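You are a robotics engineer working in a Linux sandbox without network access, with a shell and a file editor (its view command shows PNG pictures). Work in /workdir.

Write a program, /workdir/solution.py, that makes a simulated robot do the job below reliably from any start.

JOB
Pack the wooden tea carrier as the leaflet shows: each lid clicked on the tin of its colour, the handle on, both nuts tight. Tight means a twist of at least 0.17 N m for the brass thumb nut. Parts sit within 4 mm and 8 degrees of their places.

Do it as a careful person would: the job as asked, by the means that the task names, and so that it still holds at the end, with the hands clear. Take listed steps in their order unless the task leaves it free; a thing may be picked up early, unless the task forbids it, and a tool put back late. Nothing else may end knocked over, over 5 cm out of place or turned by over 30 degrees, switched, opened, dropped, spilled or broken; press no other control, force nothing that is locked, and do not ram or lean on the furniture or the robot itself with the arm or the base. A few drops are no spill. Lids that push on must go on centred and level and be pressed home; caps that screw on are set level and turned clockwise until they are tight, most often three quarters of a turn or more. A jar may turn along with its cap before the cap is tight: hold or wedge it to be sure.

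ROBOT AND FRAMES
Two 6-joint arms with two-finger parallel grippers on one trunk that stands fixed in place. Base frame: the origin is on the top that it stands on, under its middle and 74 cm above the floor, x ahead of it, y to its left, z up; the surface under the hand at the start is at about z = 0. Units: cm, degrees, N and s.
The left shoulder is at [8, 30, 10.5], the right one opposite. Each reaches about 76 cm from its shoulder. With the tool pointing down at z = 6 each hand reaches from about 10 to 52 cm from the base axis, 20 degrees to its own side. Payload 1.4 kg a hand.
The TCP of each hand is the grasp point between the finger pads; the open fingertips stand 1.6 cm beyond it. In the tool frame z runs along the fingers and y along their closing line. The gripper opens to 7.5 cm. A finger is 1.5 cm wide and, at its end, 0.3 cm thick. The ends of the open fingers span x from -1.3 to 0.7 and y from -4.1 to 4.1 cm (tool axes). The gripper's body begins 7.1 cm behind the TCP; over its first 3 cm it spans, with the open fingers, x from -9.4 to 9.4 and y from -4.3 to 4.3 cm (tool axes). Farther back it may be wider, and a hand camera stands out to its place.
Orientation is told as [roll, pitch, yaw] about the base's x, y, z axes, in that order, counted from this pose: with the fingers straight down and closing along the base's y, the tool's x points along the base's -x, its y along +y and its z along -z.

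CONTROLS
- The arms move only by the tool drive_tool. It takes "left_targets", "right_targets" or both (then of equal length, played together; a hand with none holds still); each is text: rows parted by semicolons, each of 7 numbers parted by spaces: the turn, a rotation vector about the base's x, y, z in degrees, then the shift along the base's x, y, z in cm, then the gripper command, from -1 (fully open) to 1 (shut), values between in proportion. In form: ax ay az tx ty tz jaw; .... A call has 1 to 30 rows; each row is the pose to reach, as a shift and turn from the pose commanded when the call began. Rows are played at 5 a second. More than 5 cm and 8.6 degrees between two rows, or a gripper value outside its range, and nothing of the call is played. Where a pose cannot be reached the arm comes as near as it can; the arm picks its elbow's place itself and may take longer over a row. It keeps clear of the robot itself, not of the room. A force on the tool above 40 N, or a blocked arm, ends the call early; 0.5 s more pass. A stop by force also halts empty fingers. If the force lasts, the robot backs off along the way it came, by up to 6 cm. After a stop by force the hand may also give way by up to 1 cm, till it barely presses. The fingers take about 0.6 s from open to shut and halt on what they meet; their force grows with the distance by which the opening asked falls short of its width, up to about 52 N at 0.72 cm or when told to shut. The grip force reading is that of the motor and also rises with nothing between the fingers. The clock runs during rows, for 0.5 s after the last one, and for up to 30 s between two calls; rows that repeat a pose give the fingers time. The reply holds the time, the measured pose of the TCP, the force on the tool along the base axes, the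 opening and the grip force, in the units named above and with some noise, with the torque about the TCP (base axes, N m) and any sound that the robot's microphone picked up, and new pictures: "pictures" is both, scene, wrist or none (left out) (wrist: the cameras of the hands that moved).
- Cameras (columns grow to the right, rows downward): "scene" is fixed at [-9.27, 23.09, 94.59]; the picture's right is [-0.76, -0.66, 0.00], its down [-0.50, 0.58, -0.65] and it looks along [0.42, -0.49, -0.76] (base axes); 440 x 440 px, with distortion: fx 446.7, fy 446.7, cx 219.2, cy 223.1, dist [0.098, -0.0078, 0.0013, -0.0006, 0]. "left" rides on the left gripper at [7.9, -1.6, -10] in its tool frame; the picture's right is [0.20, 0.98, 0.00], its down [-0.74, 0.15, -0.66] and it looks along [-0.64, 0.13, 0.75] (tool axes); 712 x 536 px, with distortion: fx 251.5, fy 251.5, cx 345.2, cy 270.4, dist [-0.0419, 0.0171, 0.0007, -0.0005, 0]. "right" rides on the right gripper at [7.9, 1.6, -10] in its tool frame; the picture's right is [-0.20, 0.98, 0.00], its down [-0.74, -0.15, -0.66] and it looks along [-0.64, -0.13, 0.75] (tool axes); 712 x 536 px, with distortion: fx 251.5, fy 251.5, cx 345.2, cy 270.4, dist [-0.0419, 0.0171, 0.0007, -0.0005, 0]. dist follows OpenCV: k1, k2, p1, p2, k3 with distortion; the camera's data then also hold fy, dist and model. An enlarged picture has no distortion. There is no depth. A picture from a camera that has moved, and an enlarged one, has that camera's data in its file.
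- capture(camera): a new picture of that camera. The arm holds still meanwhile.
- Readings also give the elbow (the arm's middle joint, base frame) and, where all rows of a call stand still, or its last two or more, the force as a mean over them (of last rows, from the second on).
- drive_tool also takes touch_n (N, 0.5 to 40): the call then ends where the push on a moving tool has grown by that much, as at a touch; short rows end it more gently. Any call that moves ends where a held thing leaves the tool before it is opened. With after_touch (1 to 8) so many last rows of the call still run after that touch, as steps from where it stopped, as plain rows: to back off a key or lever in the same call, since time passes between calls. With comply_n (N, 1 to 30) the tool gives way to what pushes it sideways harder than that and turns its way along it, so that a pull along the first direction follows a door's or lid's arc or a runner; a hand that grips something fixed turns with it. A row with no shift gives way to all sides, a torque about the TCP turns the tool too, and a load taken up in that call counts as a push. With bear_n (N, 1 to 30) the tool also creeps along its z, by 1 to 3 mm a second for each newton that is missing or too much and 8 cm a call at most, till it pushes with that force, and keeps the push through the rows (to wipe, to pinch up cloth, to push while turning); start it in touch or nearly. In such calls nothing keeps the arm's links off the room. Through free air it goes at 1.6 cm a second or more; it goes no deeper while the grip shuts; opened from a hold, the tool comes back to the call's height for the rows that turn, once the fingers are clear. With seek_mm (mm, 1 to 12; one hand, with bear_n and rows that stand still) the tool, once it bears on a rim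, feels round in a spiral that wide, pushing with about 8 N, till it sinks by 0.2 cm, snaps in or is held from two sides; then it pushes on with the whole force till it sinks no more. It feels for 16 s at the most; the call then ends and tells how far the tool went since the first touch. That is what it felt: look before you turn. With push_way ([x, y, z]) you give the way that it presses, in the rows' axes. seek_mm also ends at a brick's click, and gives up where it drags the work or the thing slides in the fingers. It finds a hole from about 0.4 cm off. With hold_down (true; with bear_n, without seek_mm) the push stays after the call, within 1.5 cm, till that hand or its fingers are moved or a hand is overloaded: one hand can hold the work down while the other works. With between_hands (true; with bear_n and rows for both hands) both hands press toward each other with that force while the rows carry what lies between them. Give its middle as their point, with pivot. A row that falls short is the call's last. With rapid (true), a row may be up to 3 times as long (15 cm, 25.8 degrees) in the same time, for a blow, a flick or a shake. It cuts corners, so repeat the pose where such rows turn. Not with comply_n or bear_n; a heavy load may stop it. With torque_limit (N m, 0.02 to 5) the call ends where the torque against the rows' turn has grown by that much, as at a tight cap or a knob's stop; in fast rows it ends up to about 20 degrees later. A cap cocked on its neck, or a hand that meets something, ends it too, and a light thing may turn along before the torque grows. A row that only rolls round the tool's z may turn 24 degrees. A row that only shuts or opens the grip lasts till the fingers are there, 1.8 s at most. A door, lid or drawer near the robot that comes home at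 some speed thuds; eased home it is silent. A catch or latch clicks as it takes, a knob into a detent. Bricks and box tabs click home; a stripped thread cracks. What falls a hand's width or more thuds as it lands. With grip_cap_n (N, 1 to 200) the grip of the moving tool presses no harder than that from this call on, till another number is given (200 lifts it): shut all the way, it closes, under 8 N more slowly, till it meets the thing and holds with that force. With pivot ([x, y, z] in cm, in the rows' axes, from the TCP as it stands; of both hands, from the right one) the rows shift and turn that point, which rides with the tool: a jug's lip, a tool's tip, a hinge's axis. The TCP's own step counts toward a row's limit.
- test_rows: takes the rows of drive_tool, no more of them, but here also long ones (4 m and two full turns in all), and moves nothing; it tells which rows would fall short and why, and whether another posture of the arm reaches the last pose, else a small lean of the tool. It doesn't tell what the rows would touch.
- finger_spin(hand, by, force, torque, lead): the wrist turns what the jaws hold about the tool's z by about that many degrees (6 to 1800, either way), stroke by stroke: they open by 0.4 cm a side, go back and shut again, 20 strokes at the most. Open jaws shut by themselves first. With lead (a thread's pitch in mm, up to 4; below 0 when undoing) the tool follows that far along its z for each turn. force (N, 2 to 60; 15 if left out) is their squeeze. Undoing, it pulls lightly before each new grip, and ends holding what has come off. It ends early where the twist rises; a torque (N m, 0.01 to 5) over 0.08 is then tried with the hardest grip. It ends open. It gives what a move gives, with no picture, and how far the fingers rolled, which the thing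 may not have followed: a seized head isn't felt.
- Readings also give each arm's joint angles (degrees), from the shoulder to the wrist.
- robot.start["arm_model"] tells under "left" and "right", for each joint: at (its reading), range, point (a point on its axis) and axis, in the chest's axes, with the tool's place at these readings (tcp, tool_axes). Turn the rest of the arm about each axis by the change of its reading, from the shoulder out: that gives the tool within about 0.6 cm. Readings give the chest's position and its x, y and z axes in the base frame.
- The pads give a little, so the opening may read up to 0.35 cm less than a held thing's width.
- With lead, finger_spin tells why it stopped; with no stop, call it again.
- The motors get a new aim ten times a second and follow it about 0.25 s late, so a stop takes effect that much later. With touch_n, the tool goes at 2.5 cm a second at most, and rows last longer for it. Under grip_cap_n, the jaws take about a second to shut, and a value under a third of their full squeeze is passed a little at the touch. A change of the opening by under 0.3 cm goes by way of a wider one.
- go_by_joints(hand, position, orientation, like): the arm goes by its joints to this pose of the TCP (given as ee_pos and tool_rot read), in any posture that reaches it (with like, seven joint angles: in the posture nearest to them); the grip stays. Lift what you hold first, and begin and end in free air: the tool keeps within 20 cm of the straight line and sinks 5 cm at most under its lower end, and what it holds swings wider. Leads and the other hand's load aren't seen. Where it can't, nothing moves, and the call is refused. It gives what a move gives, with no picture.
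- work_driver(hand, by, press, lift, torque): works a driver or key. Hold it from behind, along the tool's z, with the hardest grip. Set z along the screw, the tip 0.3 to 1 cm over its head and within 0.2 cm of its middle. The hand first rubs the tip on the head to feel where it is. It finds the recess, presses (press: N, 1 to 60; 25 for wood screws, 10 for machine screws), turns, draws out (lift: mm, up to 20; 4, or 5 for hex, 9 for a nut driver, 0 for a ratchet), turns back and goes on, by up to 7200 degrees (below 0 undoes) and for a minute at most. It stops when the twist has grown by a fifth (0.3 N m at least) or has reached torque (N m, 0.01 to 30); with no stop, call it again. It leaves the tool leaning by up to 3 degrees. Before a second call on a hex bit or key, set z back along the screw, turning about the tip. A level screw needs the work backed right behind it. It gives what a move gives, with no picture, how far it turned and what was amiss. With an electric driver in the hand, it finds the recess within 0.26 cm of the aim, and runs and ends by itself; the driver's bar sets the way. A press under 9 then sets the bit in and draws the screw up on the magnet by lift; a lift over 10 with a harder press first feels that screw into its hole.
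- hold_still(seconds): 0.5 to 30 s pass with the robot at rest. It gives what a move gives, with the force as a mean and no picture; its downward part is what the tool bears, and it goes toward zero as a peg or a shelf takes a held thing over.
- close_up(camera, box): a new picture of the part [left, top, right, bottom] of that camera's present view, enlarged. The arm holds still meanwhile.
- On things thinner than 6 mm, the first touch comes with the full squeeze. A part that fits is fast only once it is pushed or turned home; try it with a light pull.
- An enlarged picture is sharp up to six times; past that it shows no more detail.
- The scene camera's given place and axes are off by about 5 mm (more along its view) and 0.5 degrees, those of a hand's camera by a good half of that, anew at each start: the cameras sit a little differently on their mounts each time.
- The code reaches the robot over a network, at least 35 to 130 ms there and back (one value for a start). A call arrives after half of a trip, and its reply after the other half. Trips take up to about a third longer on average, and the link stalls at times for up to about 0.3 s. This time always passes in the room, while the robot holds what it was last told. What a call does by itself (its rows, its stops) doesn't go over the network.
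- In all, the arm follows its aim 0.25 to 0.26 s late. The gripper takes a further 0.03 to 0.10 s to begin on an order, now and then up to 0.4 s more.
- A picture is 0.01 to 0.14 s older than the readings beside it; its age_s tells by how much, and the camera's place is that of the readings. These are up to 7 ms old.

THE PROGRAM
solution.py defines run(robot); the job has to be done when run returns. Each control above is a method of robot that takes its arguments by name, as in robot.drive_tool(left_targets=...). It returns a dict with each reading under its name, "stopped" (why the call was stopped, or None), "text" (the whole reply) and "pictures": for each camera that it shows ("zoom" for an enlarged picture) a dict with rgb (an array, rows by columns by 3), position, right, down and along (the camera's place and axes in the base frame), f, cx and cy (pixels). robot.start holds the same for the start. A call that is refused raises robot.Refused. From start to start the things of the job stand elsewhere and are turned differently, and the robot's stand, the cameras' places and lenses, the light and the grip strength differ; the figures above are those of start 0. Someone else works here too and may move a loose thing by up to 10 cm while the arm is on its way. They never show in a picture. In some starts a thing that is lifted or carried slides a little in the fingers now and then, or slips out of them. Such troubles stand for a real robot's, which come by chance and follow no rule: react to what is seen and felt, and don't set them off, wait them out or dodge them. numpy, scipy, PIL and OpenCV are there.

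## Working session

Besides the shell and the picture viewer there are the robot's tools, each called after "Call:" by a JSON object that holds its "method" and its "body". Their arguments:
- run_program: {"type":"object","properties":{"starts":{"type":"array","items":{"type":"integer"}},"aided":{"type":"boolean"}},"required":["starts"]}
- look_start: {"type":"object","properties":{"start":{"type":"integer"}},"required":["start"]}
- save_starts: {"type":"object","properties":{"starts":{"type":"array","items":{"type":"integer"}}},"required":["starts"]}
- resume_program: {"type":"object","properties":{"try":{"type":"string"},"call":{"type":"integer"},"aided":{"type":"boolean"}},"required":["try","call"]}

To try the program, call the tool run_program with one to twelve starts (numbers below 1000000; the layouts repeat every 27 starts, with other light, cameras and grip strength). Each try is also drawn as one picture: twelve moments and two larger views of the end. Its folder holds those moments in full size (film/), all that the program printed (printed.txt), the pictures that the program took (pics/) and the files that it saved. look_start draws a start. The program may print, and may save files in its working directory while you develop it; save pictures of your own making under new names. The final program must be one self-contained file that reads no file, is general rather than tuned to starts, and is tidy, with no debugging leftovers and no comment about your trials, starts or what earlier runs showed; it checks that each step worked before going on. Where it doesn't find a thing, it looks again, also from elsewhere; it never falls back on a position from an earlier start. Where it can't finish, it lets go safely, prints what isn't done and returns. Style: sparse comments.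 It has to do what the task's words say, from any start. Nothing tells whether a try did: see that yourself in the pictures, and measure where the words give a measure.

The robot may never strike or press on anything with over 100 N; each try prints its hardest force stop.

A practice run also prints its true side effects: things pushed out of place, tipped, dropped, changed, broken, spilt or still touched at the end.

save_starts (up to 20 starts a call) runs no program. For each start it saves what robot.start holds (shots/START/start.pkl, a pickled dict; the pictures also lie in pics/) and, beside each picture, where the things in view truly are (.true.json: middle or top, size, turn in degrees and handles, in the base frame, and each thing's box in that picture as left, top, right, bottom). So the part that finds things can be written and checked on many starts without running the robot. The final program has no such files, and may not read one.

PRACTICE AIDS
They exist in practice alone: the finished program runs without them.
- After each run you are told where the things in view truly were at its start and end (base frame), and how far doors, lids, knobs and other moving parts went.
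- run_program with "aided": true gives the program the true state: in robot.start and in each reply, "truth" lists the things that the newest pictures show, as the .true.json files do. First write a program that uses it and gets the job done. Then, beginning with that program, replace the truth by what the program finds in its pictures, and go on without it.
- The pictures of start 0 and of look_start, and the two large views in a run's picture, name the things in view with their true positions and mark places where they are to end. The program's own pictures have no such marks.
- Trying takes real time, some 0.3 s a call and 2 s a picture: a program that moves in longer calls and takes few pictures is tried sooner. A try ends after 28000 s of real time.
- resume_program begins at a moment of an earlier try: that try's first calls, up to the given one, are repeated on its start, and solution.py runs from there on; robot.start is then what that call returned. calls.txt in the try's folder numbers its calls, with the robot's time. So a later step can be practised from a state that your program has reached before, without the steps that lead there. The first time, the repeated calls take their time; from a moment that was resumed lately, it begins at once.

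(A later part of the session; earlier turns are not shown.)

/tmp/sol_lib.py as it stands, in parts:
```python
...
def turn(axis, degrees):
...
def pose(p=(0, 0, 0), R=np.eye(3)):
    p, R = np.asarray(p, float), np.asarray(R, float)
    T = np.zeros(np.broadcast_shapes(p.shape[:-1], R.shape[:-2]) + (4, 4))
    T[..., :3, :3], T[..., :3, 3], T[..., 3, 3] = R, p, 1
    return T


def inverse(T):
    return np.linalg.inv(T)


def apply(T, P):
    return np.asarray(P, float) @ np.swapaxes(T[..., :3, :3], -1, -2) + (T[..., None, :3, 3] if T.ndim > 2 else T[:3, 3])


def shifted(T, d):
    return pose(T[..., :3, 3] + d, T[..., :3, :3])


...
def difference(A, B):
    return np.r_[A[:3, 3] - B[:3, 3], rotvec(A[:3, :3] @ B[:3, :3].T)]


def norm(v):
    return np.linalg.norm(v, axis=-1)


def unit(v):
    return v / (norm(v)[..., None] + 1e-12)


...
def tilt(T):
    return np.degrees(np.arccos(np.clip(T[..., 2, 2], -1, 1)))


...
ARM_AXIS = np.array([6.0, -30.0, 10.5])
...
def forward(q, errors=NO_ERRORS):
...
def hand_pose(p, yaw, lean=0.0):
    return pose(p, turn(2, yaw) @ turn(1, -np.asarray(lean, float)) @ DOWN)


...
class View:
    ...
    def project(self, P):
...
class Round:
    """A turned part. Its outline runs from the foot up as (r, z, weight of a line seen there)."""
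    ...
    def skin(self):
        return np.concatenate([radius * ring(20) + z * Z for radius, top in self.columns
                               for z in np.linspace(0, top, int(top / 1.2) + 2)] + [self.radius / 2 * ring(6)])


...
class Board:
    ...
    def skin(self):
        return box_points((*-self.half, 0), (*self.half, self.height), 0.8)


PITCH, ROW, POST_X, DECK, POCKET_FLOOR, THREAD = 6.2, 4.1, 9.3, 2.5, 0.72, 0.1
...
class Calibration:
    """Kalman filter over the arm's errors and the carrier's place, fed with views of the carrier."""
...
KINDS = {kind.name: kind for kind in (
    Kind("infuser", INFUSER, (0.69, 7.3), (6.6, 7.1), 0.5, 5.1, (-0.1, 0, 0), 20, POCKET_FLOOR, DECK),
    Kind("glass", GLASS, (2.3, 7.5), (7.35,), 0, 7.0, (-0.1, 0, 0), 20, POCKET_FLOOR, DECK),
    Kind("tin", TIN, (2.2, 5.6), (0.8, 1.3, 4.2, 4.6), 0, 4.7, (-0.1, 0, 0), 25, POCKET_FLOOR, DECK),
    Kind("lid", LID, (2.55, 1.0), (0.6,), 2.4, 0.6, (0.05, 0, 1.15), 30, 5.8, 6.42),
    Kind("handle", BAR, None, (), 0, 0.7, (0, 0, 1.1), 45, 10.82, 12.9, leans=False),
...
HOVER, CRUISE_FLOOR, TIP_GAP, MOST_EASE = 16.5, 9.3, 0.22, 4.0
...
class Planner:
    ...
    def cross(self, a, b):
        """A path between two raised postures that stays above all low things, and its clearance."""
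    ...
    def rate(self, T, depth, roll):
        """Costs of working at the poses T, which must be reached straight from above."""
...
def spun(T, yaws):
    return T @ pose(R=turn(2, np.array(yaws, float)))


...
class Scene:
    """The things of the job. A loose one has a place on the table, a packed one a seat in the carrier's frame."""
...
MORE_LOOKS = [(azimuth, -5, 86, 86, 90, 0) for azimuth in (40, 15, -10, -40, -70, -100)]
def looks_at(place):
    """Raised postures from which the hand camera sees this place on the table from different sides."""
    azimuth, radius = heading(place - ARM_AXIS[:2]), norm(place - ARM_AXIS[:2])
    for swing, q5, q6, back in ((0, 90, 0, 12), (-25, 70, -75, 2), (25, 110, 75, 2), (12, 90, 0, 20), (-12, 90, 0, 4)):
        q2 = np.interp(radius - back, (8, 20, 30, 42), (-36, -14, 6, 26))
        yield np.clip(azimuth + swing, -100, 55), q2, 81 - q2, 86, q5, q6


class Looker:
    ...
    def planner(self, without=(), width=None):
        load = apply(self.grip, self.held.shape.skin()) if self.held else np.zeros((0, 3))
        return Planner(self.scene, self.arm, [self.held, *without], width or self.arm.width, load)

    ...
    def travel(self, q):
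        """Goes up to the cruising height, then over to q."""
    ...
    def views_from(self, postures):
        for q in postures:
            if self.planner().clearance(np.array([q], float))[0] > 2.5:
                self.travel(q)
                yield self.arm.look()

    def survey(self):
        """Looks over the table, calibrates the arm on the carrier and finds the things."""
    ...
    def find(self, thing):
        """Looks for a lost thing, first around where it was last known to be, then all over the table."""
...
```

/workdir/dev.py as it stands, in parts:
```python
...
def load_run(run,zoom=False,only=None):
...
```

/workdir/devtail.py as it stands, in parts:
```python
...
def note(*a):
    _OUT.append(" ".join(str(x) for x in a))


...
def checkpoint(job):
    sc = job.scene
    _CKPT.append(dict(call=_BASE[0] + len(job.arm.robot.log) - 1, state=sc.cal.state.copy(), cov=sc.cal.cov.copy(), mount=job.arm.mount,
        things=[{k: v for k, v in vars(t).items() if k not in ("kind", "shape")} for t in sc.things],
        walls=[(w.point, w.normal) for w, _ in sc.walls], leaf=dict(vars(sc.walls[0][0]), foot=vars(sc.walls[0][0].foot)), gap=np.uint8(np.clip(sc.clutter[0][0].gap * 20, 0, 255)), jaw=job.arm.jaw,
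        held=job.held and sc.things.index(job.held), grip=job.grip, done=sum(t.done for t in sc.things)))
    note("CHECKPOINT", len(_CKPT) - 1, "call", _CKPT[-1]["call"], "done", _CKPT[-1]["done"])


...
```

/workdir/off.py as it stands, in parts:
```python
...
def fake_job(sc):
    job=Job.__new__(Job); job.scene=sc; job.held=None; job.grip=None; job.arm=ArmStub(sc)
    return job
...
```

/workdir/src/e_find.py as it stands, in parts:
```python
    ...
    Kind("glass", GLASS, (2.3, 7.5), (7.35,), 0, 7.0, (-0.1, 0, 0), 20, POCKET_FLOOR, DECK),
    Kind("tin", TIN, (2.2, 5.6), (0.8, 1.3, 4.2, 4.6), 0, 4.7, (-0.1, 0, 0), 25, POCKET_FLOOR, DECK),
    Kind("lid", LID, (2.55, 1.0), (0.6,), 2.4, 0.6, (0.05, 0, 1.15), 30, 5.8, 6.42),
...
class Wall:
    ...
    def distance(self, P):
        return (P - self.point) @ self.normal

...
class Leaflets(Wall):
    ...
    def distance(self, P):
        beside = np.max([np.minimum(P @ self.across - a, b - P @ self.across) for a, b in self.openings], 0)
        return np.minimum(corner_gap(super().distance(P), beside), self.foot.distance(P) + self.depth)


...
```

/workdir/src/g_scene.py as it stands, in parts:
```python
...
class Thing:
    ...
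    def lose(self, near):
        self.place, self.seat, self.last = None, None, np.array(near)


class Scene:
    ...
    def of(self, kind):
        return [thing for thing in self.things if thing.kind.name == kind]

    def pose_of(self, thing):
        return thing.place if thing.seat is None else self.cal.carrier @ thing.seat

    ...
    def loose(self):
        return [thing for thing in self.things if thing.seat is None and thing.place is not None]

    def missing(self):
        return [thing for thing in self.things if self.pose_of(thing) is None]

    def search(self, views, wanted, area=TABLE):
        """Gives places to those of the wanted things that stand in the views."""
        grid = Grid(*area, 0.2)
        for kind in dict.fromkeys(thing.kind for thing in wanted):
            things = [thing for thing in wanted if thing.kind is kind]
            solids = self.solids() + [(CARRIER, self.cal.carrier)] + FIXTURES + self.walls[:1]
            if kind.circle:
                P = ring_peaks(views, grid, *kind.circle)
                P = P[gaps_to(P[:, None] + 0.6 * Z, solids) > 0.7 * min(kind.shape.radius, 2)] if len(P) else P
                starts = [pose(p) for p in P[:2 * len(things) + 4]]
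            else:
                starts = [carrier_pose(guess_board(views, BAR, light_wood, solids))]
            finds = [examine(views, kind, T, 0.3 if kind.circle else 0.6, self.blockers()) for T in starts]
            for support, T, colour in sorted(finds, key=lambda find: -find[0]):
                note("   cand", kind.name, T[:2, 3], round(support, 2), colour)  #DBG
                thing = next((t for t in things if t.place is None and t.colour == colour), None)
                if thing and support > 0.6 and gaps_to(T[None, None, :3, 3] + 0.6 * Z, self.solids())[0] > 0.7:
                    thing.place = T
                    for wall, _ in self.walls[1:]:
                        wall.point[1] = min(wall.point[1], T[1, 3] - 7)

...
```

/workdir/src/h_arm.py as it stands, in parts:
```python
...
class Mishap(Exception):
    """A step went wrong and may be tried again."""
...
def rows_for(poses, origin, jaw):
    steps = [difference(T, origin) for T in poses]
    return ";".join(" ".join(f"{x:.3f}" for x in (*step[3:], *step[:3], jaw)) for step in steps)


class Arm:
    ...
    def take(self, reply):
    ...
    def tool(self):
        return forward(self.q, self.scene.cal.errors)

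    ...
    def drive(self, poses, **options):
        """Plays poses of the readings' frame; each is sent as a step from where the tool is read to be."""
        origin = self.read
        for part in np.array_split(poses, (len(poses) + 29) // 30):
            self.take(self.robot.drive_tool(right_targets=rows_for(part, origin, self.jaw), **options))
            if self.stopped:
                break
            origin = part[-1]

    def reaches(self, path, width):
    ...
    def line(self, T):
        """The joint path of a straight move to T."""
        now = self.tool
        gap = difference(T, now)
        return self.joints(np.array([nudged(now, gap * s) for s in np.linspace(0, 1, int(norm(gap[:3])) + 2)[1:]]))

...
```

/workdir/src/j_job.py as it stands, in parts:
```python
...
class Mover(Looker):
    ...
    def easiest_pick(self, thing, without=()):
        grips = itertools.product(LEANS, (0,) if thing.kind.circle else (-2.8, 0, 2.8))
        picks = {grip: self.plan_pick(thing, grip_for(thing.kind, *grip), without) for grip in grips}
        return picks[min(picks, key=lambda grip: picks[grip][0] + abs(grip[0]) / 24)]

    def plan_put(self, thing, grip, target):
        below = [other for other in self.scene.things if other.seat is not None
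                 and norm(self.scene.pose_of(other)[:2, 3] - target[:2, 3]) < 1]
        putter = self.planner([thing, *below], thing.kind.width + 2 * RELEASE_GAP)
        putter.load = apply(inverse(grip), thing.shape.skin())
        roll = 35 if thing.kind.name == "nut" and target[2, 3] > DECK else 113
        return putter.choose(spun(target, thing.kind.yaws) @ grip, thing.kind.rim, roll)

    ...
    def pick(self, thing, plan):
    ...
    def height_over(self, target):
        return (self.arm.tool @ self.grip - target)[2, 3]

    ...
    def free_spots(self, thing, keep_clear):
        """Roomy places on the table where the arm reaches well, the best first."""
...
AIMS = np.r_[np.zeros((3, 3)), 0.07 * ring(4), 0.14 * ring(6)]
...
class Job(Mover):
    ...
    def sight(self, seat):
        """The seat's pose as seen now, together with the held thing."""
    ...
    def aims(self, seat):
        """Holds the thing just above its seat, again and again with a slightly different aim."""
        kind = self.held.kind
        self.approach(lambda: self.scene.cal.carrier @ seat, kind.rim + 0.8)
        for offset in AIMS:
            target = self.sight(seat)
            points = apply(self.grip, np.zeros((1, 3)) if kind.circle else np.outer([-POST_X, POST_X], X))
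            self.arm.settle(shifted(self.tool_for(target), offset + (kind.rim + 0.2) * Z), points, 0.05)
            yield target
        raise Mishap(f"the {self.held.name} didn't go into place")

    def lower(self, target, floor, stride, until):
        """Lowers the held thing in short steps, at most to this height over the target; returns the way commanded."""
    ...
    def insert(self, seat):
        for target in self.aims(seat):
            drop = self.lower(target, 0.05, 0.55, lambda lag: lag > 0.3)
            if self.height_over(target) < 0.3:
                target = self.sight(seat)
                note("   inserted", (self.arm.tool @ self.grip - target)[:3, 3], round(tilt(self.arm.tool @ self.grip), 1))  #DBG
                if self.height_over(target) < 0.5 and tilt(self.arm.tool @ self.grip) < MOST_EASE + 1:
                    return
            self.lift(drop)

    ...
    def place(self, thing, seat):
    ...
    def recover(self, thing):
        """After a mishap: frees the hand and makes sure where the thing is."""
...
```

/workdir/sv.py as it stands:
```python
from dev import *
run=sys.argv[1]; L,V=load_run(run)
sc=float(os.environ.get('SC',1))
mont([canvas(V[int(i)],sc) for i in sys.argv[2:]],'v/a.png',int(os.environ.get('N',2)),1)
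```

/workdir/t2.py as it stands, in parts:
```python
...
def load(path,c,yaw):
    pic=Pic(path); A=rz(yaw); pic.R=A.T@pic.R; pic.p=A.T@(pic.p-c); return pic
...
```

```bash
cd /workdir && python3 - <<'EOF'
def sub(path,a,b):
    s=open(path).read(); assert s.count(a)==1,(path,a,s.count(a)); open(path,'w').write(s.replace(a,b)) 
sub('src/j_job.py','''                 and norm(self.scene.pose_of(other)[:2, 3] - target[:2, 3]) < 1]''','''                 and other.shape.distance(apply(inverse(self.scene.pose_of(other)), target[:3, 3])) < 0.1]''')
sub('src/j_job.py','''        for target in self.aims(seat):
            drop = self.lower(target, 0.05, 0.55, lambda lag: lag > 0.3)
            if self.height_over(target) < 0.3:
''','''        depth = 0.75 if self.held.kind.circle else 0.3  # from this height it slides home by its own weight
        for target in self.aims(seat):
            drop = self.lower(target, 0.05, 0.55, lambda lag: lag > 0.3 or self.arm.force[2] > 7)
            if self.height_over(target) < depth:
''')
sub('src/j_job.py','if self.height_over(target) < 0.5 and tilt(self.arm.tool @ self.grip) < MOST_EASE + 1:','if self.height_over(target) < depth + 0.2 and tilt(self.arm.tool @ self.grip) < MOST_EASE + 2:')
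sub('src/j_job.py','''            target = self.sight(seat)
            points =''','''            target, grip = self.sight(seat), self.grip
            if norm(difference(grip, planned)[3:]) > 8:
                raise Mishap(f"the {self.held.name} has swung in the fingers")
            points =''')
sub('src/j_job.py','''kind.rim + 0.8)
        for offset in AIMS:''','''kind.rim + 0.8)
        planned = self.grip
        for offset in AIMS:''')
sub('src/j_job.py','target, grip = self.sight(seat), self.grip\n            if norm(difference(grip, planned)','target = self.sight(seat)\n            if norm(difference(self.grip, planned)')
sub('src/h_arm.py','''            if self.stopped:
                break

    def open''','''            if self.stopped or norm(self.force) > 12:
                break

    def open''')
sub('src/e_find.py','4.7, (-0.1, 0, 0), 25, POCKET_FLOOR','4.7, (-0.1, 0, 0), 40, POCKET_FLOOR')
EOF
cat > exp7.py <<'EOF'
def run(robot):
    job = Job(robot); job.survey(); sc = job.scene; checkpoint(job)
    rng = np.random.default_rng(1)
    def near(kind): return sorted(sc.of(kind), key=lambda t: norm(t.place[:2, 3] - ARM_AXIS[:2]))
    todo = near("glass")[:2] + near("tin")[:2] + near("infuser") + near("lid")[:3] + near("nut")
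    for k, thing in enumerate(todo):
        try:
            for lost in sc.missing():
                if lost.mishaps == 0: job.find(lost)
            plan = job.easiest_pick(thing); job.pick(thing, plan)
            spot = job.free_spots(thing, ())[0]
            cost, T, path = job.plan_put(thing, inverse(job.grip), spot)
            job.travel(path[-1])
            # release while moving sideways
            arm = job.arm
            goal = shifted(arm.tool, 7 * unit(np.cross(Z, arm.tool[:3, 3] - ARM_AXIS)) - (4 if k % 2 else 0) * Z)
            poses = forward(arm.line(goal))[1::2]
            rows = rows_for(poses, arm.read, 1.0).split(";")
            rows = [r if i < 1 else r.rsplit(" ", 1)[0] + " -1" for i, r in enumerate(rows)]
            job.held = None; arm.jaw = -1.0
            arm.take(robot.drive_tool(right_targets=";".join(rows)))
            note("DROPPED", thing.name, arm.tool[:3, 3], arm.reply["text"].split("heard")[-1][:30] if "heard" in arm.reply["text"] else "")
            thing.lose(arm.tool[:2, 3]); thing.mishaps = 1
            for view in itertools.islice(job.views_from(looks_at(thing.last)), 3):
                note("VIEW", view.number)
            reply = robot.capture(camera="scene")
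            if thing.kind.name != "nut":
                # keep the planner clear of it
                ts = [t for t in reply.get("truth", []) if thing.kind.name in t["name"] and (thing.colour in t["name"] or thing.kind.name in ("glass", "infuser"))]
                ts = [t for t in ts if all(norm(np.array(t["centre"][:2]) - o.place[:2, 3]) > 2.5 for o in sc.loose())]
                for t in ts:
                    note("TRUE", t); sc.walls.append((Round([(4, 0, 0), (4, 7, 0)]), pose([*t["centre"][:2], 0])))
            checkpoint(job)
        except Mishap as m:
            note("MISHAP", m); job.recover(None)
    for view in job.views_from(MORE_LOOKS): note("VIEW", view.number)
EOF
sed -i 's/walls=\[(w.point, w.normal) for w, _ in sc.walls\]/walls=[(w.point, w.normal) for w, _ in sc.walls[:2]]/' devtail.py; sed -i 's/for wall, _ in self.walls\[1:\]:/for wall, _ in self.walls[1:2]:/' src/g_scene.py; python3 build.py exp7.py
```

```text
(no output)
```

Call:
{"method": "run_program", "body": {"starts": [2,21], "aided": true}}

```text
start 2: the program ran to its end; ended at 429 s after 215 calls; force stops 0; side effects: none; picture: runs/024_start2/film.png
truly, at the start (base frame, cm): wooden tea carrier middle [29.0, -30.5, 6.5], turned -90.0 degrees; tea glass middle [47.3, -27.5, 3.8], turned -167.0 degrees; tea glass middle [58.3, -26.2, 3.8], turned -85.0 degrees; tea glass middle [46.7, -37.5, 3.8], turned -101.0 degrees; tea glass middle [42.9, -19.5, 3.8], turned 81.0 degrees; tea glass middle [54.5, -43.5, 3.8], turned 37.0 degrees; tea glass middle [55.4, -12.3, 3.8], turned 80.0 degrees; red tin middle [36.2, -70.0, 2.9], turned -135.0 degrees; blue tin middle [14.2, -47.4, 2.9], turned -105.0 degrees; green tin middle [24.7, -51.3, 2.9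], turned 35.0 degrees; yellow tin middle [33.0, -51.8, 2.9], turned -9.0 degrees; tea infuser middle [56.5, -35.5, 3.9], turned 162.0 degrees; wooden handle bar middle [18.7, -11.0, 0.7], turned 179.0 degrees; red lid middle [42.4, -52.8, 0.6], turned -9.0 degrees; blue lid middle [49.8, -69.7, 0.6], turned -30.0 degrees; green lid middle [9.9, -59.6, 0.6], turned -125.0 degrees
truly, at the end (base frame, cm): wooden tea carrier middle [29.0, -30.5, 6.5], turned -90.0 degrees; tea glass middle [47.3, -27.5, 3.8], turned -167.0 degrees; tea glass middle [58.3, -26.2, 3.8], turned -85.0 degrees; tea glass middle [44.4, -37.0, 3.8], turned -99.0 degrees; tea glass middle [25.3, -66.9, 2.1], turned -1.0 degrees; tea glass middle [54.5, -43.5, 3.8], turned 37.0 degrees; tea glass middle [55.4, -12.3, 3.8], turned 80.0 degrees; red tin middle [36.2, -70.0, 2.9], turned -135.0 degrees; blue tin middle [17.2, -55.6, 2.4], turned -170.0 degrees; green tin middle [13.1, -77.8, 2.4], turned 13.0 degrees; yellow tin middle [33.0, -51.8, 2.9], turned -9.0 degrees; tea infuser middle [46.9, -10.4, 1.3], turned 159.0 degrees; wooden handle bar middle [18.7, -11.0, 0.7], turned 179.0 degrees; red lid middle [44.7, -46.0, 0.6], turned -19.0 degrees; blue lid middle [26.8, -51.7, 0.6], turned -126.0 degrees; green lid middle [10.0, -60.5, 0.6], turned 133.0 degrees
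calls 216 shots 72 cpu 63

start 21: the program ran to its end; ended at 407 s after 212 calls; force stops 0; side effects: none; picture: runs/024_start21/film.png
truly, at the start (base frame, cm): wooden tea carrier middle [22.1, -25.0, 6.5], turned -89.0 degrees; tea glass middle [53.3, -13.2, 3.8], turned 56.0 degrees; tea glass middle [44.1, -14.0, 3.8], turned -135.0 degrees; tea glass middle [32.4, -50.7, 3.8], turned -130.0 degrees; tea glass middle [54.4, -25.3, 3.8], turned -113.0 degrees; tea glass middle [45.2, -2.1, 3.8], turned 58.0 degrees; tea glass middle [54.9, -38.5, 3.8], turned 62.0 degrees; red tin middle [28.4, -62.6, 2.9], turned -76.0 degrees; blue tin middle [19.2, -50.8, 2.9], turned 13.0 degrees; green tin middle [39.1, -64.2, 2.9], turned 118.0 degrees; yellow tin middle [52.6, -54.6, 2.9], turned -43.0 degrees; tea infuser middle [35.2, -22.7, 3.9], turned 75.0 degrees; wooden handle bar middle [26.9, -3.9, 0.7], turned -2.0 degrees; red lid middle [46.4, -42.5, 0.6], turned 107.0 degrees; blue lid middle [35.7, -14.9, 0.6], turned 160.0 degrees; green lid middle [2.2, -51.7, 0.6], turned -23.0 degrees
truly, at the end (base frame, cm): wooden tea carrier middle [22.1, -25.0, 6.5], turned -89.0 degrees; tea glass middle [53.3, -13.2, 3.8], turned 56.0 degrees; tea glass middle [13.9, -60.3, 3.8], turned 123.0 degrees; tea glass middle [42.1, -49.4, 2.1], turned 37.0 degrees; tea glass middle [54.4, -25.3, 3.8], turned -113.0 degrees; tea glass middle [45.2, -2.1, 3.8], turned 58.0 degrees; tea glass middle [54.9, -38.5, 3.8], turned 62.0 degrees; red tin middle [35.5, -77.3, 2.4], turned 8.0 degrees; blue tin middle [29.3, -49.1, 2.4], turned -111.0 degrees; green tin middle [39.1, -64.2, 2.9], turned 118.0 degrees; yellow tin middle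 [52.6, -54.6, 2.9], turned -43.0 degrees; tea infuser middle [47.2, -18.7, 1.3], turned 115.0 degrees; wooden handle bar middle [26.9, -3.9, 0.7], turned -2.0 degrees; red lid middle [46.4, -42.5, 0.6], turned 107.0 degrees; blue lid middle [40.0, -29.5, 1.6], turned 71.0 degrees; green lid middle [27.0, -63.8, 0.6], turned -14.0 degrees
calls 213 shots 72 cpu 49
```

```bash
cd /workdir; for s in 2 21; do echo == $s; grep -E "DROPPED|VIEW|TRUE|MISHAP|Error" runs/024_start$s/notes.txt | cut -c1-210 | awk '/VIEW/{printf "%s ",$2;next}{print}'; done
```

```text
== 2
DROPPED glass [ 29.14 -59.18  16.55] : thud
#18 #19 #20 TRUE {'name': 'tea glass', 'centre': [25.3, -66.9, 2.1], 'size': [4.7, 4.7, 7.7], 'yaw': -1.0, 'tilt': 86, 'foot_top_z': [-0.5, 4.8]}
DROPPED glass [ 46.2  -32.95  12.93] 
#23 #24 #25 TRUE {'name': 'tea glass', 'centre': [44.4, -37.0, 3.8], 'size': [4.7, 4.7, 7.7], 'yaw': -99.0, 'tilt': 0, 'foot_top_z': [0.0, 7.7]}
TRUE {'name': 'tea glass', 'centre': [25.3, -66.9, 2.1], 'size': [4.7, 4.7, 7.7], 'yaw': -1.0, 'tilt': 86, 'foot_top_z': [-0.5, 4.8]}
DROPPED blue tin [ 20.14 -47.74  16.5 ] : thud
#28 #29 #30 TRUE {'name': 'blue tin', 'centre': [17.2, -55.6, 2.4], 'size': [4.7, 4.7, 5.8], 'yaw': -170.0, 'tilt': 90, 'foot_top_z': [-1.0, 5.7]}
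DROPPED green tin [ 15.57 -69.35  12.93] : thud
#33 #34 #35 TRUE {'name': 'green tin', 'centre': [13.1, -77.8, 2.4], 'size': [4.7, 4.7, 5.8], 'yaw': 13.0, 'tilt': 90, 'foot_top_z': [-0.8, 5.5]}
DROPPED infuser [ 45.21 -11.6   16.69] : thud
#38 #39 #40 TRUE {'name': 'tea infuser', 'centre': [46.9, -10.4, 1.3], 'size': [2.5, 2.5, 7.8], 'yaw': 159.0, 'tilt': 90, 'foot_top_z': [-0.5, 3.0]}
DROPPED green lid [ 15.13 -63.4   12.92] : thud
#43 #44 #45 TRUE {'name': 'green lid', 'centre': [10.0, -60.5, 0.6], 'size': [5.2, 5.2, 1.2], 'yaw': 133.0, 'tilt': 180, 'foot_top_z': [0.0, 1.2]}
DROPPED red lid [ 47.4  -42.63  16.61] : thud
#48 #49 #50 TRUE {'name': 'red lid', 'centre': [44.7, -46.0, 0.6], 'size': [5.2, 5.2, 1.2], 'yaw': -19.0, 'tilt': 0, 'foot_top_z': [0.0, 1.2]}
DROPPED blue lid [ 31.16 -48.8   12.84] : thud
#53 #54 #55 TRUE {'name': 'blue lid', 'centre': [26.8, -51.7, 0.6], 'size': [5.2, 5.2, 1.2], 'yaw': -126.0, 'tilt': 0, 'foot_top_z': [0.0, 1.2]}
DROPPED nut [32.75 -4.15 16.46] : thud
#58 #59 #60 DROPPED nut [ 38.63 -58.29  12.91] : thud
#63 #64 #65 #66 #67 #68 #69 #70 #71 == 21
DROPPED glass [ 34.24 -43.77  16.52] 
#18 #19 #20 TRUE {'name': 'tea glass', 'centre': [35.8, -52.5, 2.1], 'size': [4.7, 4.7, 7.7], 'yaw': -150.0, 'tilt': 86, 'foot_top_z': [-1.2, 5.4]}
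DROPPED glass [ 18.02 -59.03  13.05] : thud
#23 #24 #25 TRUE {'name': 'tea glass', 'centre': [13.9, -60.3, 3.8], 'size': [4.7, 4.7, 7.7], 'yaw': 123.0, 'tilt': 0, 'foot_top_z': [0.0, 7.7]}
TRUE {'name': 'tea glass', 'centre': [35.8, -52.5, 2.1], 'size': [4.7, 4.7, 7.7], 'yaw': -150.0, 'tilt': 86, 'foot_top_z': [-1.2, 5.4]}
DROPPED blue tin [ 26.94 -44.83  16.39] : thud
#28 #29 #30 TRUE {'name': 'blue tin', 'centre': [29.3, -49.1, 2.4], 'size': [4.7, 4.7, 5.8], 'yaw': -111.0, 'tilt': 90, 'foot_top_z': [-1.0, 5.7]}
DROPPED red tin [ 30.77 -61.9   12.85] : thud
#33 #34 #35 TRUE {'name': 'red tin', 'centre': [35.5, -77.3, 2.4], 'size': [4.7, 4.7, 5.8], 'yaw': 8.0, 'tilt': 90, 'foot_top_z': [-0.6, 5.4]}
DROPPED infuser [ 41.03 -17.18  16.73] : thud
#38 #39 #40 TRUE {'name': 'tea infuser', 'centre': [47.2, -18.7, 1.3], 'size': [2.5, 2.5, 7.8], 'yaw': 115.0, 'tilt': 90, 'foot_top_z': [-0.3, 2.8]}
DROPPED green lid [ 30.95 -61.85  12.91] : thud
#43 #44 #45 TRUE {'name': 'green lid', 'centre': [27.0, -63.8, 0.6], 'size': [5.2, 5.2, 1.2], 'yaw': -14.0, 'tilt': 180, 'foot_top_z': [0.0, 1.2]}
DROPPED yellow lid [ 40.02 -24.47  16.38] : thud
#48 #49 #50 DROPPED blue lid [ 40.12 -24.39  12.94] : thud
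#53 #54 #55 TRUE {'name': 'blue lid', 'centre': [40.0, -29.5, 1.6], 'size': [5.2, 5.2, 1.2], 'yaw': 71.0, 'tilt': 24, 'foot_top_z': [-0.4, 3.5]}
DROPPED nut [32.67 -8.32 16.61] : thud
#58 #59 #60 DROPPED nut [32.48 -8.18 13.01] 
#63 #64 #65 #66 #67 #68 #69 #70 #71 
```

```bash
cd /workdir && SC=0.9 python3 sv.py runs/024_start2 43 58 63 69
```

```text
(no output)
```

View /workdir/v/a.png

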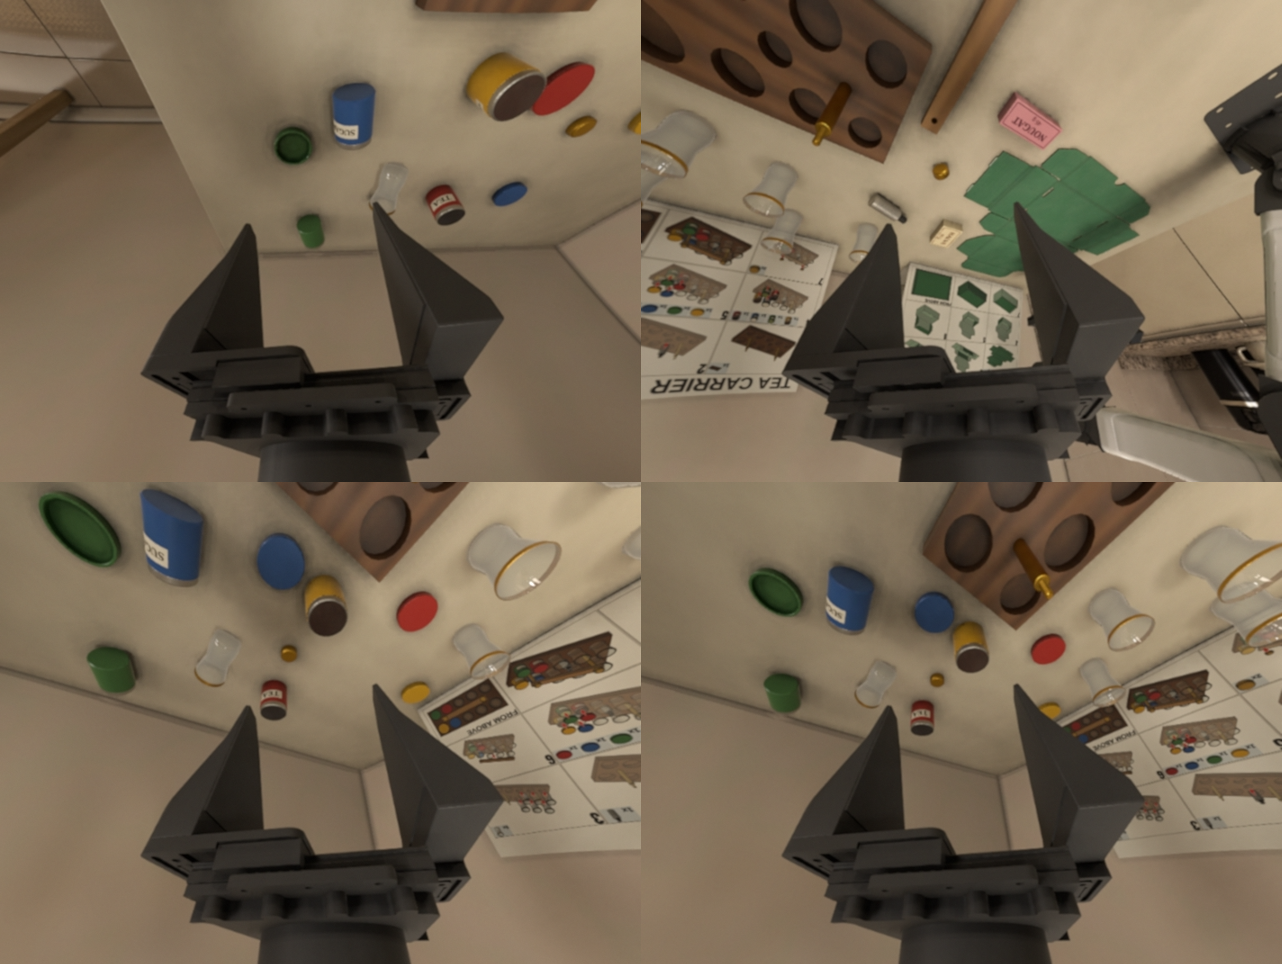

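```bash
cd /workdir && cat > t31.py <<'EOF'
from off import *
rows=[]
for run,items in (('024_start2',[((33.5,-6),(58,59,60,66)),((35,-60),(63,64,65,69))]),('024_start21',[((33,-12),(58,59,60,66)),((33,-12),(63,64,65,67))])):
    c=pickle.load(open('runs/'+run+'/ckpt.pkl','rb'))[-1]
    L,V=load_run('runs/'+run,only=range(58,72))
    for p,idx in items:
        ims=[]
        for i in idx:
            v=V[i].place(c['state'][:22]); u=v.project(np.array([[*p,.5]]))[0]
            M=np.array([[2.6,0,160-2.6*u[0]],[0,2.6,120-2.6*u[1]]])
            ims.append(cv2.warpAffine(v.rgb[...,::-1],M,(320,240),flags=cv2.INTER_CUBIC))
        rows.append(np.hstack(ims))
cv2.imwrite('v/a.png',np.vstack(rows))
EOF
python3 t31.py
```

```text
(no output)
```

View /workdir/v/a.png

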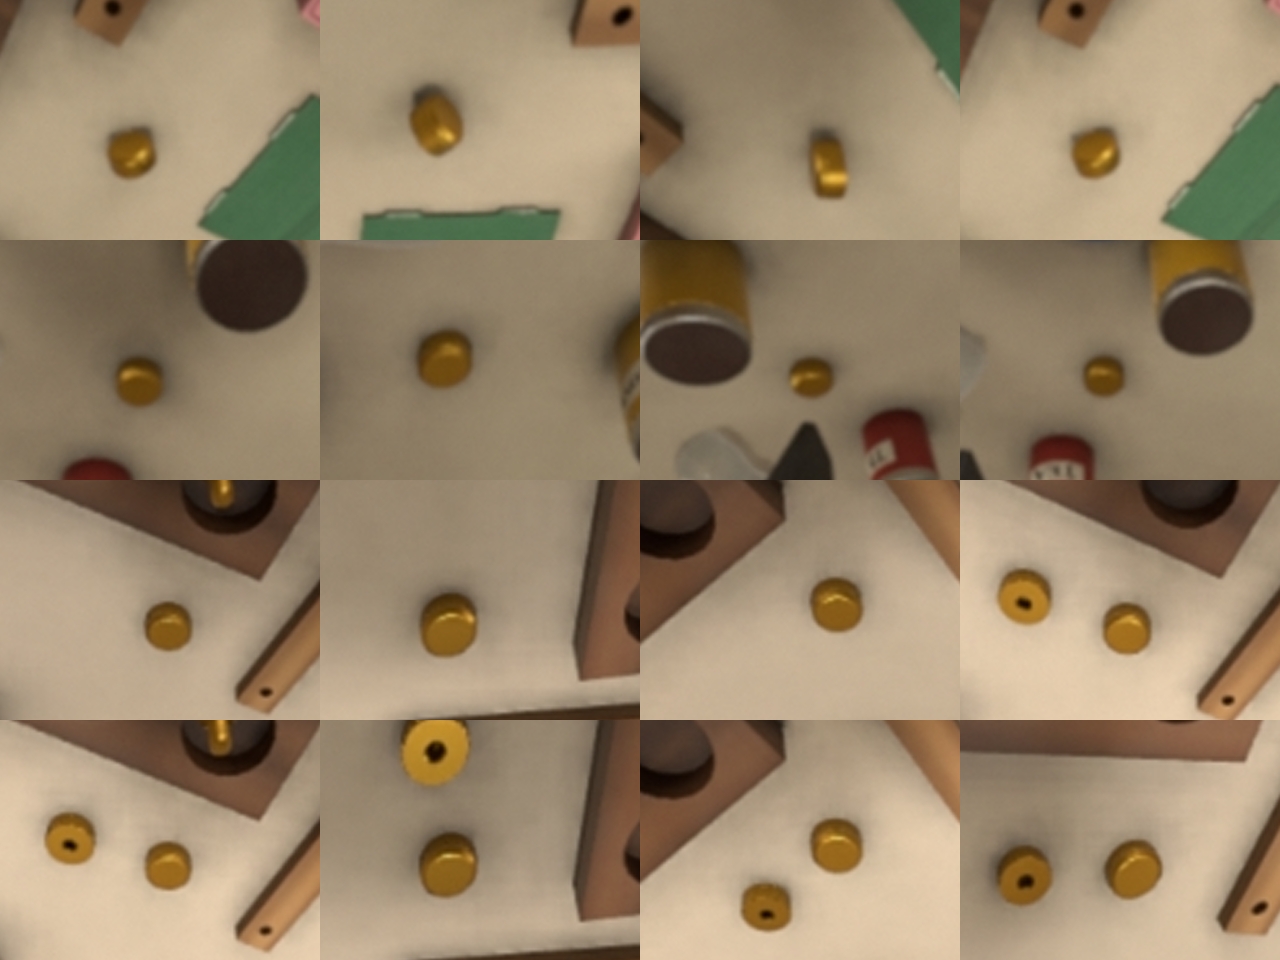

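```bash
cd /workdir && sed -n 96,195p src/b_view.py; cat > t32.py <<'EOF'
from off import *
sc=Scene(); sc.cal=Calibration([30,10,0]); job=fake_job(sc)
def resting(shape,R,xy):
    P=shape.skin()@R.T; mid=R@(shape.height/2*Z)
    return pose([xy[0]-mid[0],xy[1]-mid[1],-P[:,2].min()],R)
def fgrip(kind,phi,h):
    R=hand_pose(np.zeros(3),0,phi)[:3,:3]; pad=np.array([0,0,np.clip(2.25-kind.shape.radius,kind.pad[2],1.1)])
    return pose(h*Z-R@pad,R)
def low(T,skin): return (apply(T,skin)[...,2]-0.025*norm(skin)).min(-1)
for name in ('tin','infuser','nut'):
    kind=KINDS[name]; th=sc.of(name)[0]; print(name)
    p=job.planner([th],kind.width+1.5)
    for r in (20,27,34,41,48,55):
        line=''
        for hd in range(0,360,30):
            az=-50; xy=(ARM_AXIS+r*turn(2,az)@X)[:2]
            place=resting(kind.shape,turn(2,az+hd)@turn(1,90),xy); good=[]
            for phi in (54,60,-42,-48,-54):
                T=spun(place,kind.yaws)@fgrip(kind,phi,kind.height); T=T[low(T,p.skin)>.12]
                if len(T) and p.rate(T,1.5,113).min()<3: good.append(phi)
            line+=f"{','.join(str(g//6) for g in good) or '-':>14}"
        print(r,line)
kind=KINDS['tin']; p=job.planner([],5.4)
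for lean in (42,48,54,60,70,80,-42,-48,-54,-60,-70):
    out=[]
    for r in (22,28,34,40,46):
        T=hand_pose((ARM_AXIS+r*turn(2,-50)@X)*[1,1,0],np.arange(0,360,7.5),lean); T=shifted(T,max(4.7,.6-low(T[0],p.skin))*Z)
        c=p.rate(T,1.5,113); out.append(f"{c.min():5.2f}({(c<3).sum():2})")
    print(lean,T[0,2,3].round(1),*out)
EOF
python3 t32.py
```

```text
    def table_colour(self):
        if self.white is None:
            image, valid = self.plane(Grid(self.eye[:2] - 35, self.eye[:2] + 35, 1.0), 0)
            self.white = np.percentile(image[valid > 0] if valid.any() else self.smooth.reshape(-1, 3), 70, axis=0) + 3
        return self.white


class Grid:
    def __init__(self, low, high, cell):
        self.low, self.cell = np.array(low, float), cell
        count = np.ceil((high - self.low) / (4 * cell)).astype(int)
        self.size = tuple(4 * count)
        self.knots = self.at(np.stack(np.meshgrid(*map(np.arange, count)), -1) * 4 + 1.5)
        self.points = self.at(np.stack(np.meshgrid(*map(np.arange, self.size)), -1))

    def at(self, index):
        return np.concatenate([self.low + self.cell * index, 0 * index[..., :1]], -1)

    def offsets(self, radius):
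        n = int(radius / self.cell) + 1
        return np.stack(np.meshgrid(*[np.arange(-n, n + 1) * self.cell] * 2), -1)


def convolve(image, kernel):
    return cv2.filter2D(np.float32(image), -1, np.float32(kernel), borderType=cv2.BORDER_CONSTANT)


def camera_pose(picture):
    u, _, v = np.linalg.svd(np.array([picture["right"], picture["down"], picture["along"]]).T)
    return pose(picture["position"], u @ v)


class Fit:
    """Fits the edges of a shape to pictures, from a first pose and its covariance."""

    def __init__(self, views, shape, start, cov, reach, blockers=(), seed=None):
        self.pose = start if seed is None else seed
        prior = np.linalg.inv(cov)
        self.info = np.zeros((6, 6))
        while True:
            finest = True
            rows = []
            for view in views:
                scale = view.f / norm(self.pose[:3, 3] - view.eye)
                least = 1.6 + view.f / 600
                finest &= reach * scale <= least
                rows.append(self.measure(view, shape, max(least, reach * scale), blockers))
            J, offset, weight, scale, found = (np.concatenate(r) for r in zip(*rows))
            self.expected = len(found)
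            if found.sum() < 8:
                self.support, self.count = 0.0, 0
                break
            gap, step = difference(self.pose, start), np.zeros(6)
            for shrink in (1.0, 0.7, 0.5, 0.35, 0.35):
                miss = (offset - J @ step) / (shrink * scale)
                w = found * weight / (1 + miss ** 2) ** 2 / (0.5 * scale) ** 2 * min(1.0, 150 / found.sum())
                self.info = J.T @ (w[:, None] * J)
                step = np.linalg.solve(self.info + prior, J.T @ (w * offset) - prior @ gap)
            self.pose = nudged(self.pose, step)
            good = found & (abs(offset - J @ step) < 0.45 * scale)
            self.count, self.support = good.sum(), (good * weight).sum() / weight.sum()
            if finest and (reach < 0.02 or abs(J @ step).mean() < 0.15):
                break
            reach *= 0.62
        self.cov = np.linalg.inv(self.info + prior)
        gap = difference(self.pose, start)
        self.surprise = np.sqrt(gap @ prior @ gap)

    def measure(self, view, shape, reach, blockers):
        P, tangent, sign, weight = shape.edges(apply(inverse(self.pose), view.eye))
        P, tangent = apply(self.pose, P), tangent @ self.pose[:3, :3].T
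        keep = view.shows(P) & ~hidden(P, view.eye, blockers) if len(P) else []
        if np.sum(keep) == 0:
            return np.zeros((0, 6)), np.zeros(0), np.zeros(0), np.zeros(0), np.zeros(0, bool)
        P, tangent, sign, weight = P[keep], tangent[keep], sign[keep], weight[keep]
        offset, normal, contrast = view.find_edges(P, tangent, sign, reach)
        uv = view.project(P)
        G = np.stack([((view.project(P + 0.01 * e) - uv) * normal).sum(1) * 100 for e in (X, Y, Z)], 1)
        J = np.c_[G, np.radians(np.cross(P - self.pose[:3, 3], G))]
        return J, offset, weight, np.full(len(P), reach), contrast > 0.012


def hidden(P, eye, blockers):
    out = np.zeros(len(P), bool)
    for shape, T in blockers:
        back = inverse(T)
        out |= shape.hides(apply(back, P), apply(back, eye), 0.12)
    return out


def spread(*sigmas):
    return np.diag(np.square(np.array(sigmas, float)))


def edge_set(parts):
    parts = [(P, np.broadcast_to(t, P.shape), np.full(len(P), s), np.full(len(P), w)) for P, t, s, w in parts]
    return tuple(np.concatenate(column) for column in zip(*parts))


tin
20           9,10          9,10          9,10          9,10 9,10,-7,-8,-9      -7,-8,-9             -             -   10,-7,-8,-9          9,10          9,10          9,10
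27              -            10          9,10       9,10,-9 9,10,-7,-8,-9      -7,-8,-9      -7,-8,-9      -7,-8,-9 9,10,-7,-8,-9       9,10,-9          9,10            10
34              -             -            10    9,10,-8,-9 9,10,-7,-8,-9      -7,-8,-9      -7,-8,-9      -7,-8,-9 9,10,-7,-8,-9    9,10,-8,-9            10             -
41              -             -             - 9,10,-7,-8,-9 9,10,-7,-8,-9      -7,-8,-9      -7,-8,-9      -7,-8,-9 9,10,-7,-8,-9 9,10,-7,-8,-9             -             -
48              -             -             -      10,-7,-8 9,10,-7,-8,-9      -7,-8,-9      -7,-8,-9      -7,-8,-9 9,10,-7,-8,-9      10,-7,-8             -             -
55              -             -             -             - 9,10,-7,-8,-9      -7,-8,-9      -7,-8,-9      -7,-8,-9 9,10,-7,-8,-9             -             -             -
infuser
20           9,10          9,10          9,10          9,10 9,10,-7,-8,-9      -7,-8,-9             -             - 9,10,-7,-8,-9          9,10          9,10          9,10
27              -            10          9,10       9,10,-9 9,10,-7,-8,-9      -7,-8,-9      -7,-8,-9      -7,-8,-9 9,10,-7,-8,-9       9,10,-9          9,10            10
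34              -             -            10    9,10,-8,-9 9,10,-7,-8,-9      -7,-8,-9      -7,-8,-9      -7,-8,-9 9,10,-7,-8,-9    9,10,-8,-9            10             -
41              -             -             - 9,10,-7,-8,-9 9,10,-7,-8,-9      -7,-8,-9      -7,-8,-9      -7,-8,-9 9,10,-7,-8,-9 9,10,-7,-8,-9             -             -
48              -             -             -            10 9,10,-7,-8,-9      -7,-8,-9      -7,-8,-9      -7,-8,-9 9,10,-7,-8,-9            10             -             -
55              -             -             -             - 9,10,-7,-8,-9      -7,-8,-9      -7,-8,-9      -7,-8,-9 9,10,-7,-8,-9             -             -             -
nut
20           9,10          9,10          9,10          9,10 9,10,-7,-8,-9    9,-7,-8,-9             -             - 9,10,-7,-8,-9          9,10          9,10          9,10
27             10            10          9,10       9,10,-9 9,10,-7,-8,-9      -7,-8,-9      -7,-8,-9      -7,-8,-9 9,10,-7,-8,-9       9,10,-9          9,10            10
34              -             -          9,10    9,10,-8,-9 9,10,-7,-8,-9      -7,-8,-9      -7,-8,-9      -7,-8,-9 9,10,-7,-8,-9    9,10,-8,-9          9,10             -
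41              -             -             - 9,10,-7,-8,-9 9,10,-7,-8,-9      -7,-8,-9      -7,-8,-9      -7,-8,-9 9,10,-7,-8,-9 9,10,-7,-8,-9             -             -
48              -             -             -         10,-9 9,10,-7,-8,-9      -7,-8,-9      -7,-8,-9      -7,-8,-9 9,10,-7,-8,-9         10,-9             -             -
55              -             -             -             - 9,10,-7,-8,-9      -7,-8,-9      -7,-8,-9      -7,-8,-9 9,10,-7,-8,-9             -             -             -
42 4.7  0.02(20)  0.00(24)  0.00(25)  0.00(26)  0.00(24)
48 4.7  0.02(17)  0.00(23)  0.00(24)  0.00(25)  0.00(24)
54 4.7  0.19(14)  0.17(22)  0.17(23)  0.17(24)  0.17(23)
60 4.8  0.57(12)  0.56(20)  0.56(22)  0.56(22)  0.56(22)
70 6.8  0.59( 9)  0.57(18)  0.56(20)  0.56(21)  0.56(21)
80 8.7  0.61( 4)  0.58(10)  0.56(18)  0.56(19)  0.56(20)
-42 4.7  0.03(25)  0.06(20)  0.09(16)  0.14(12)  0.21( 9)
-48 4.7  0.04(23)  0.06(19)  0.10(15)  0.16(12)  0.19( 9)
-54 5.6  0.04(20)  0.07(17)  0.09(13)  0.13(10)  0.21( 8)
-60 6.5  0.04(17)  0.07(14)  0.09(11)  0.13(10)  0.19( 7)
-70 8.0  0.04(12)  0.06(10)  0.08( 8)  0.13( 7)  0.16( 5)
```

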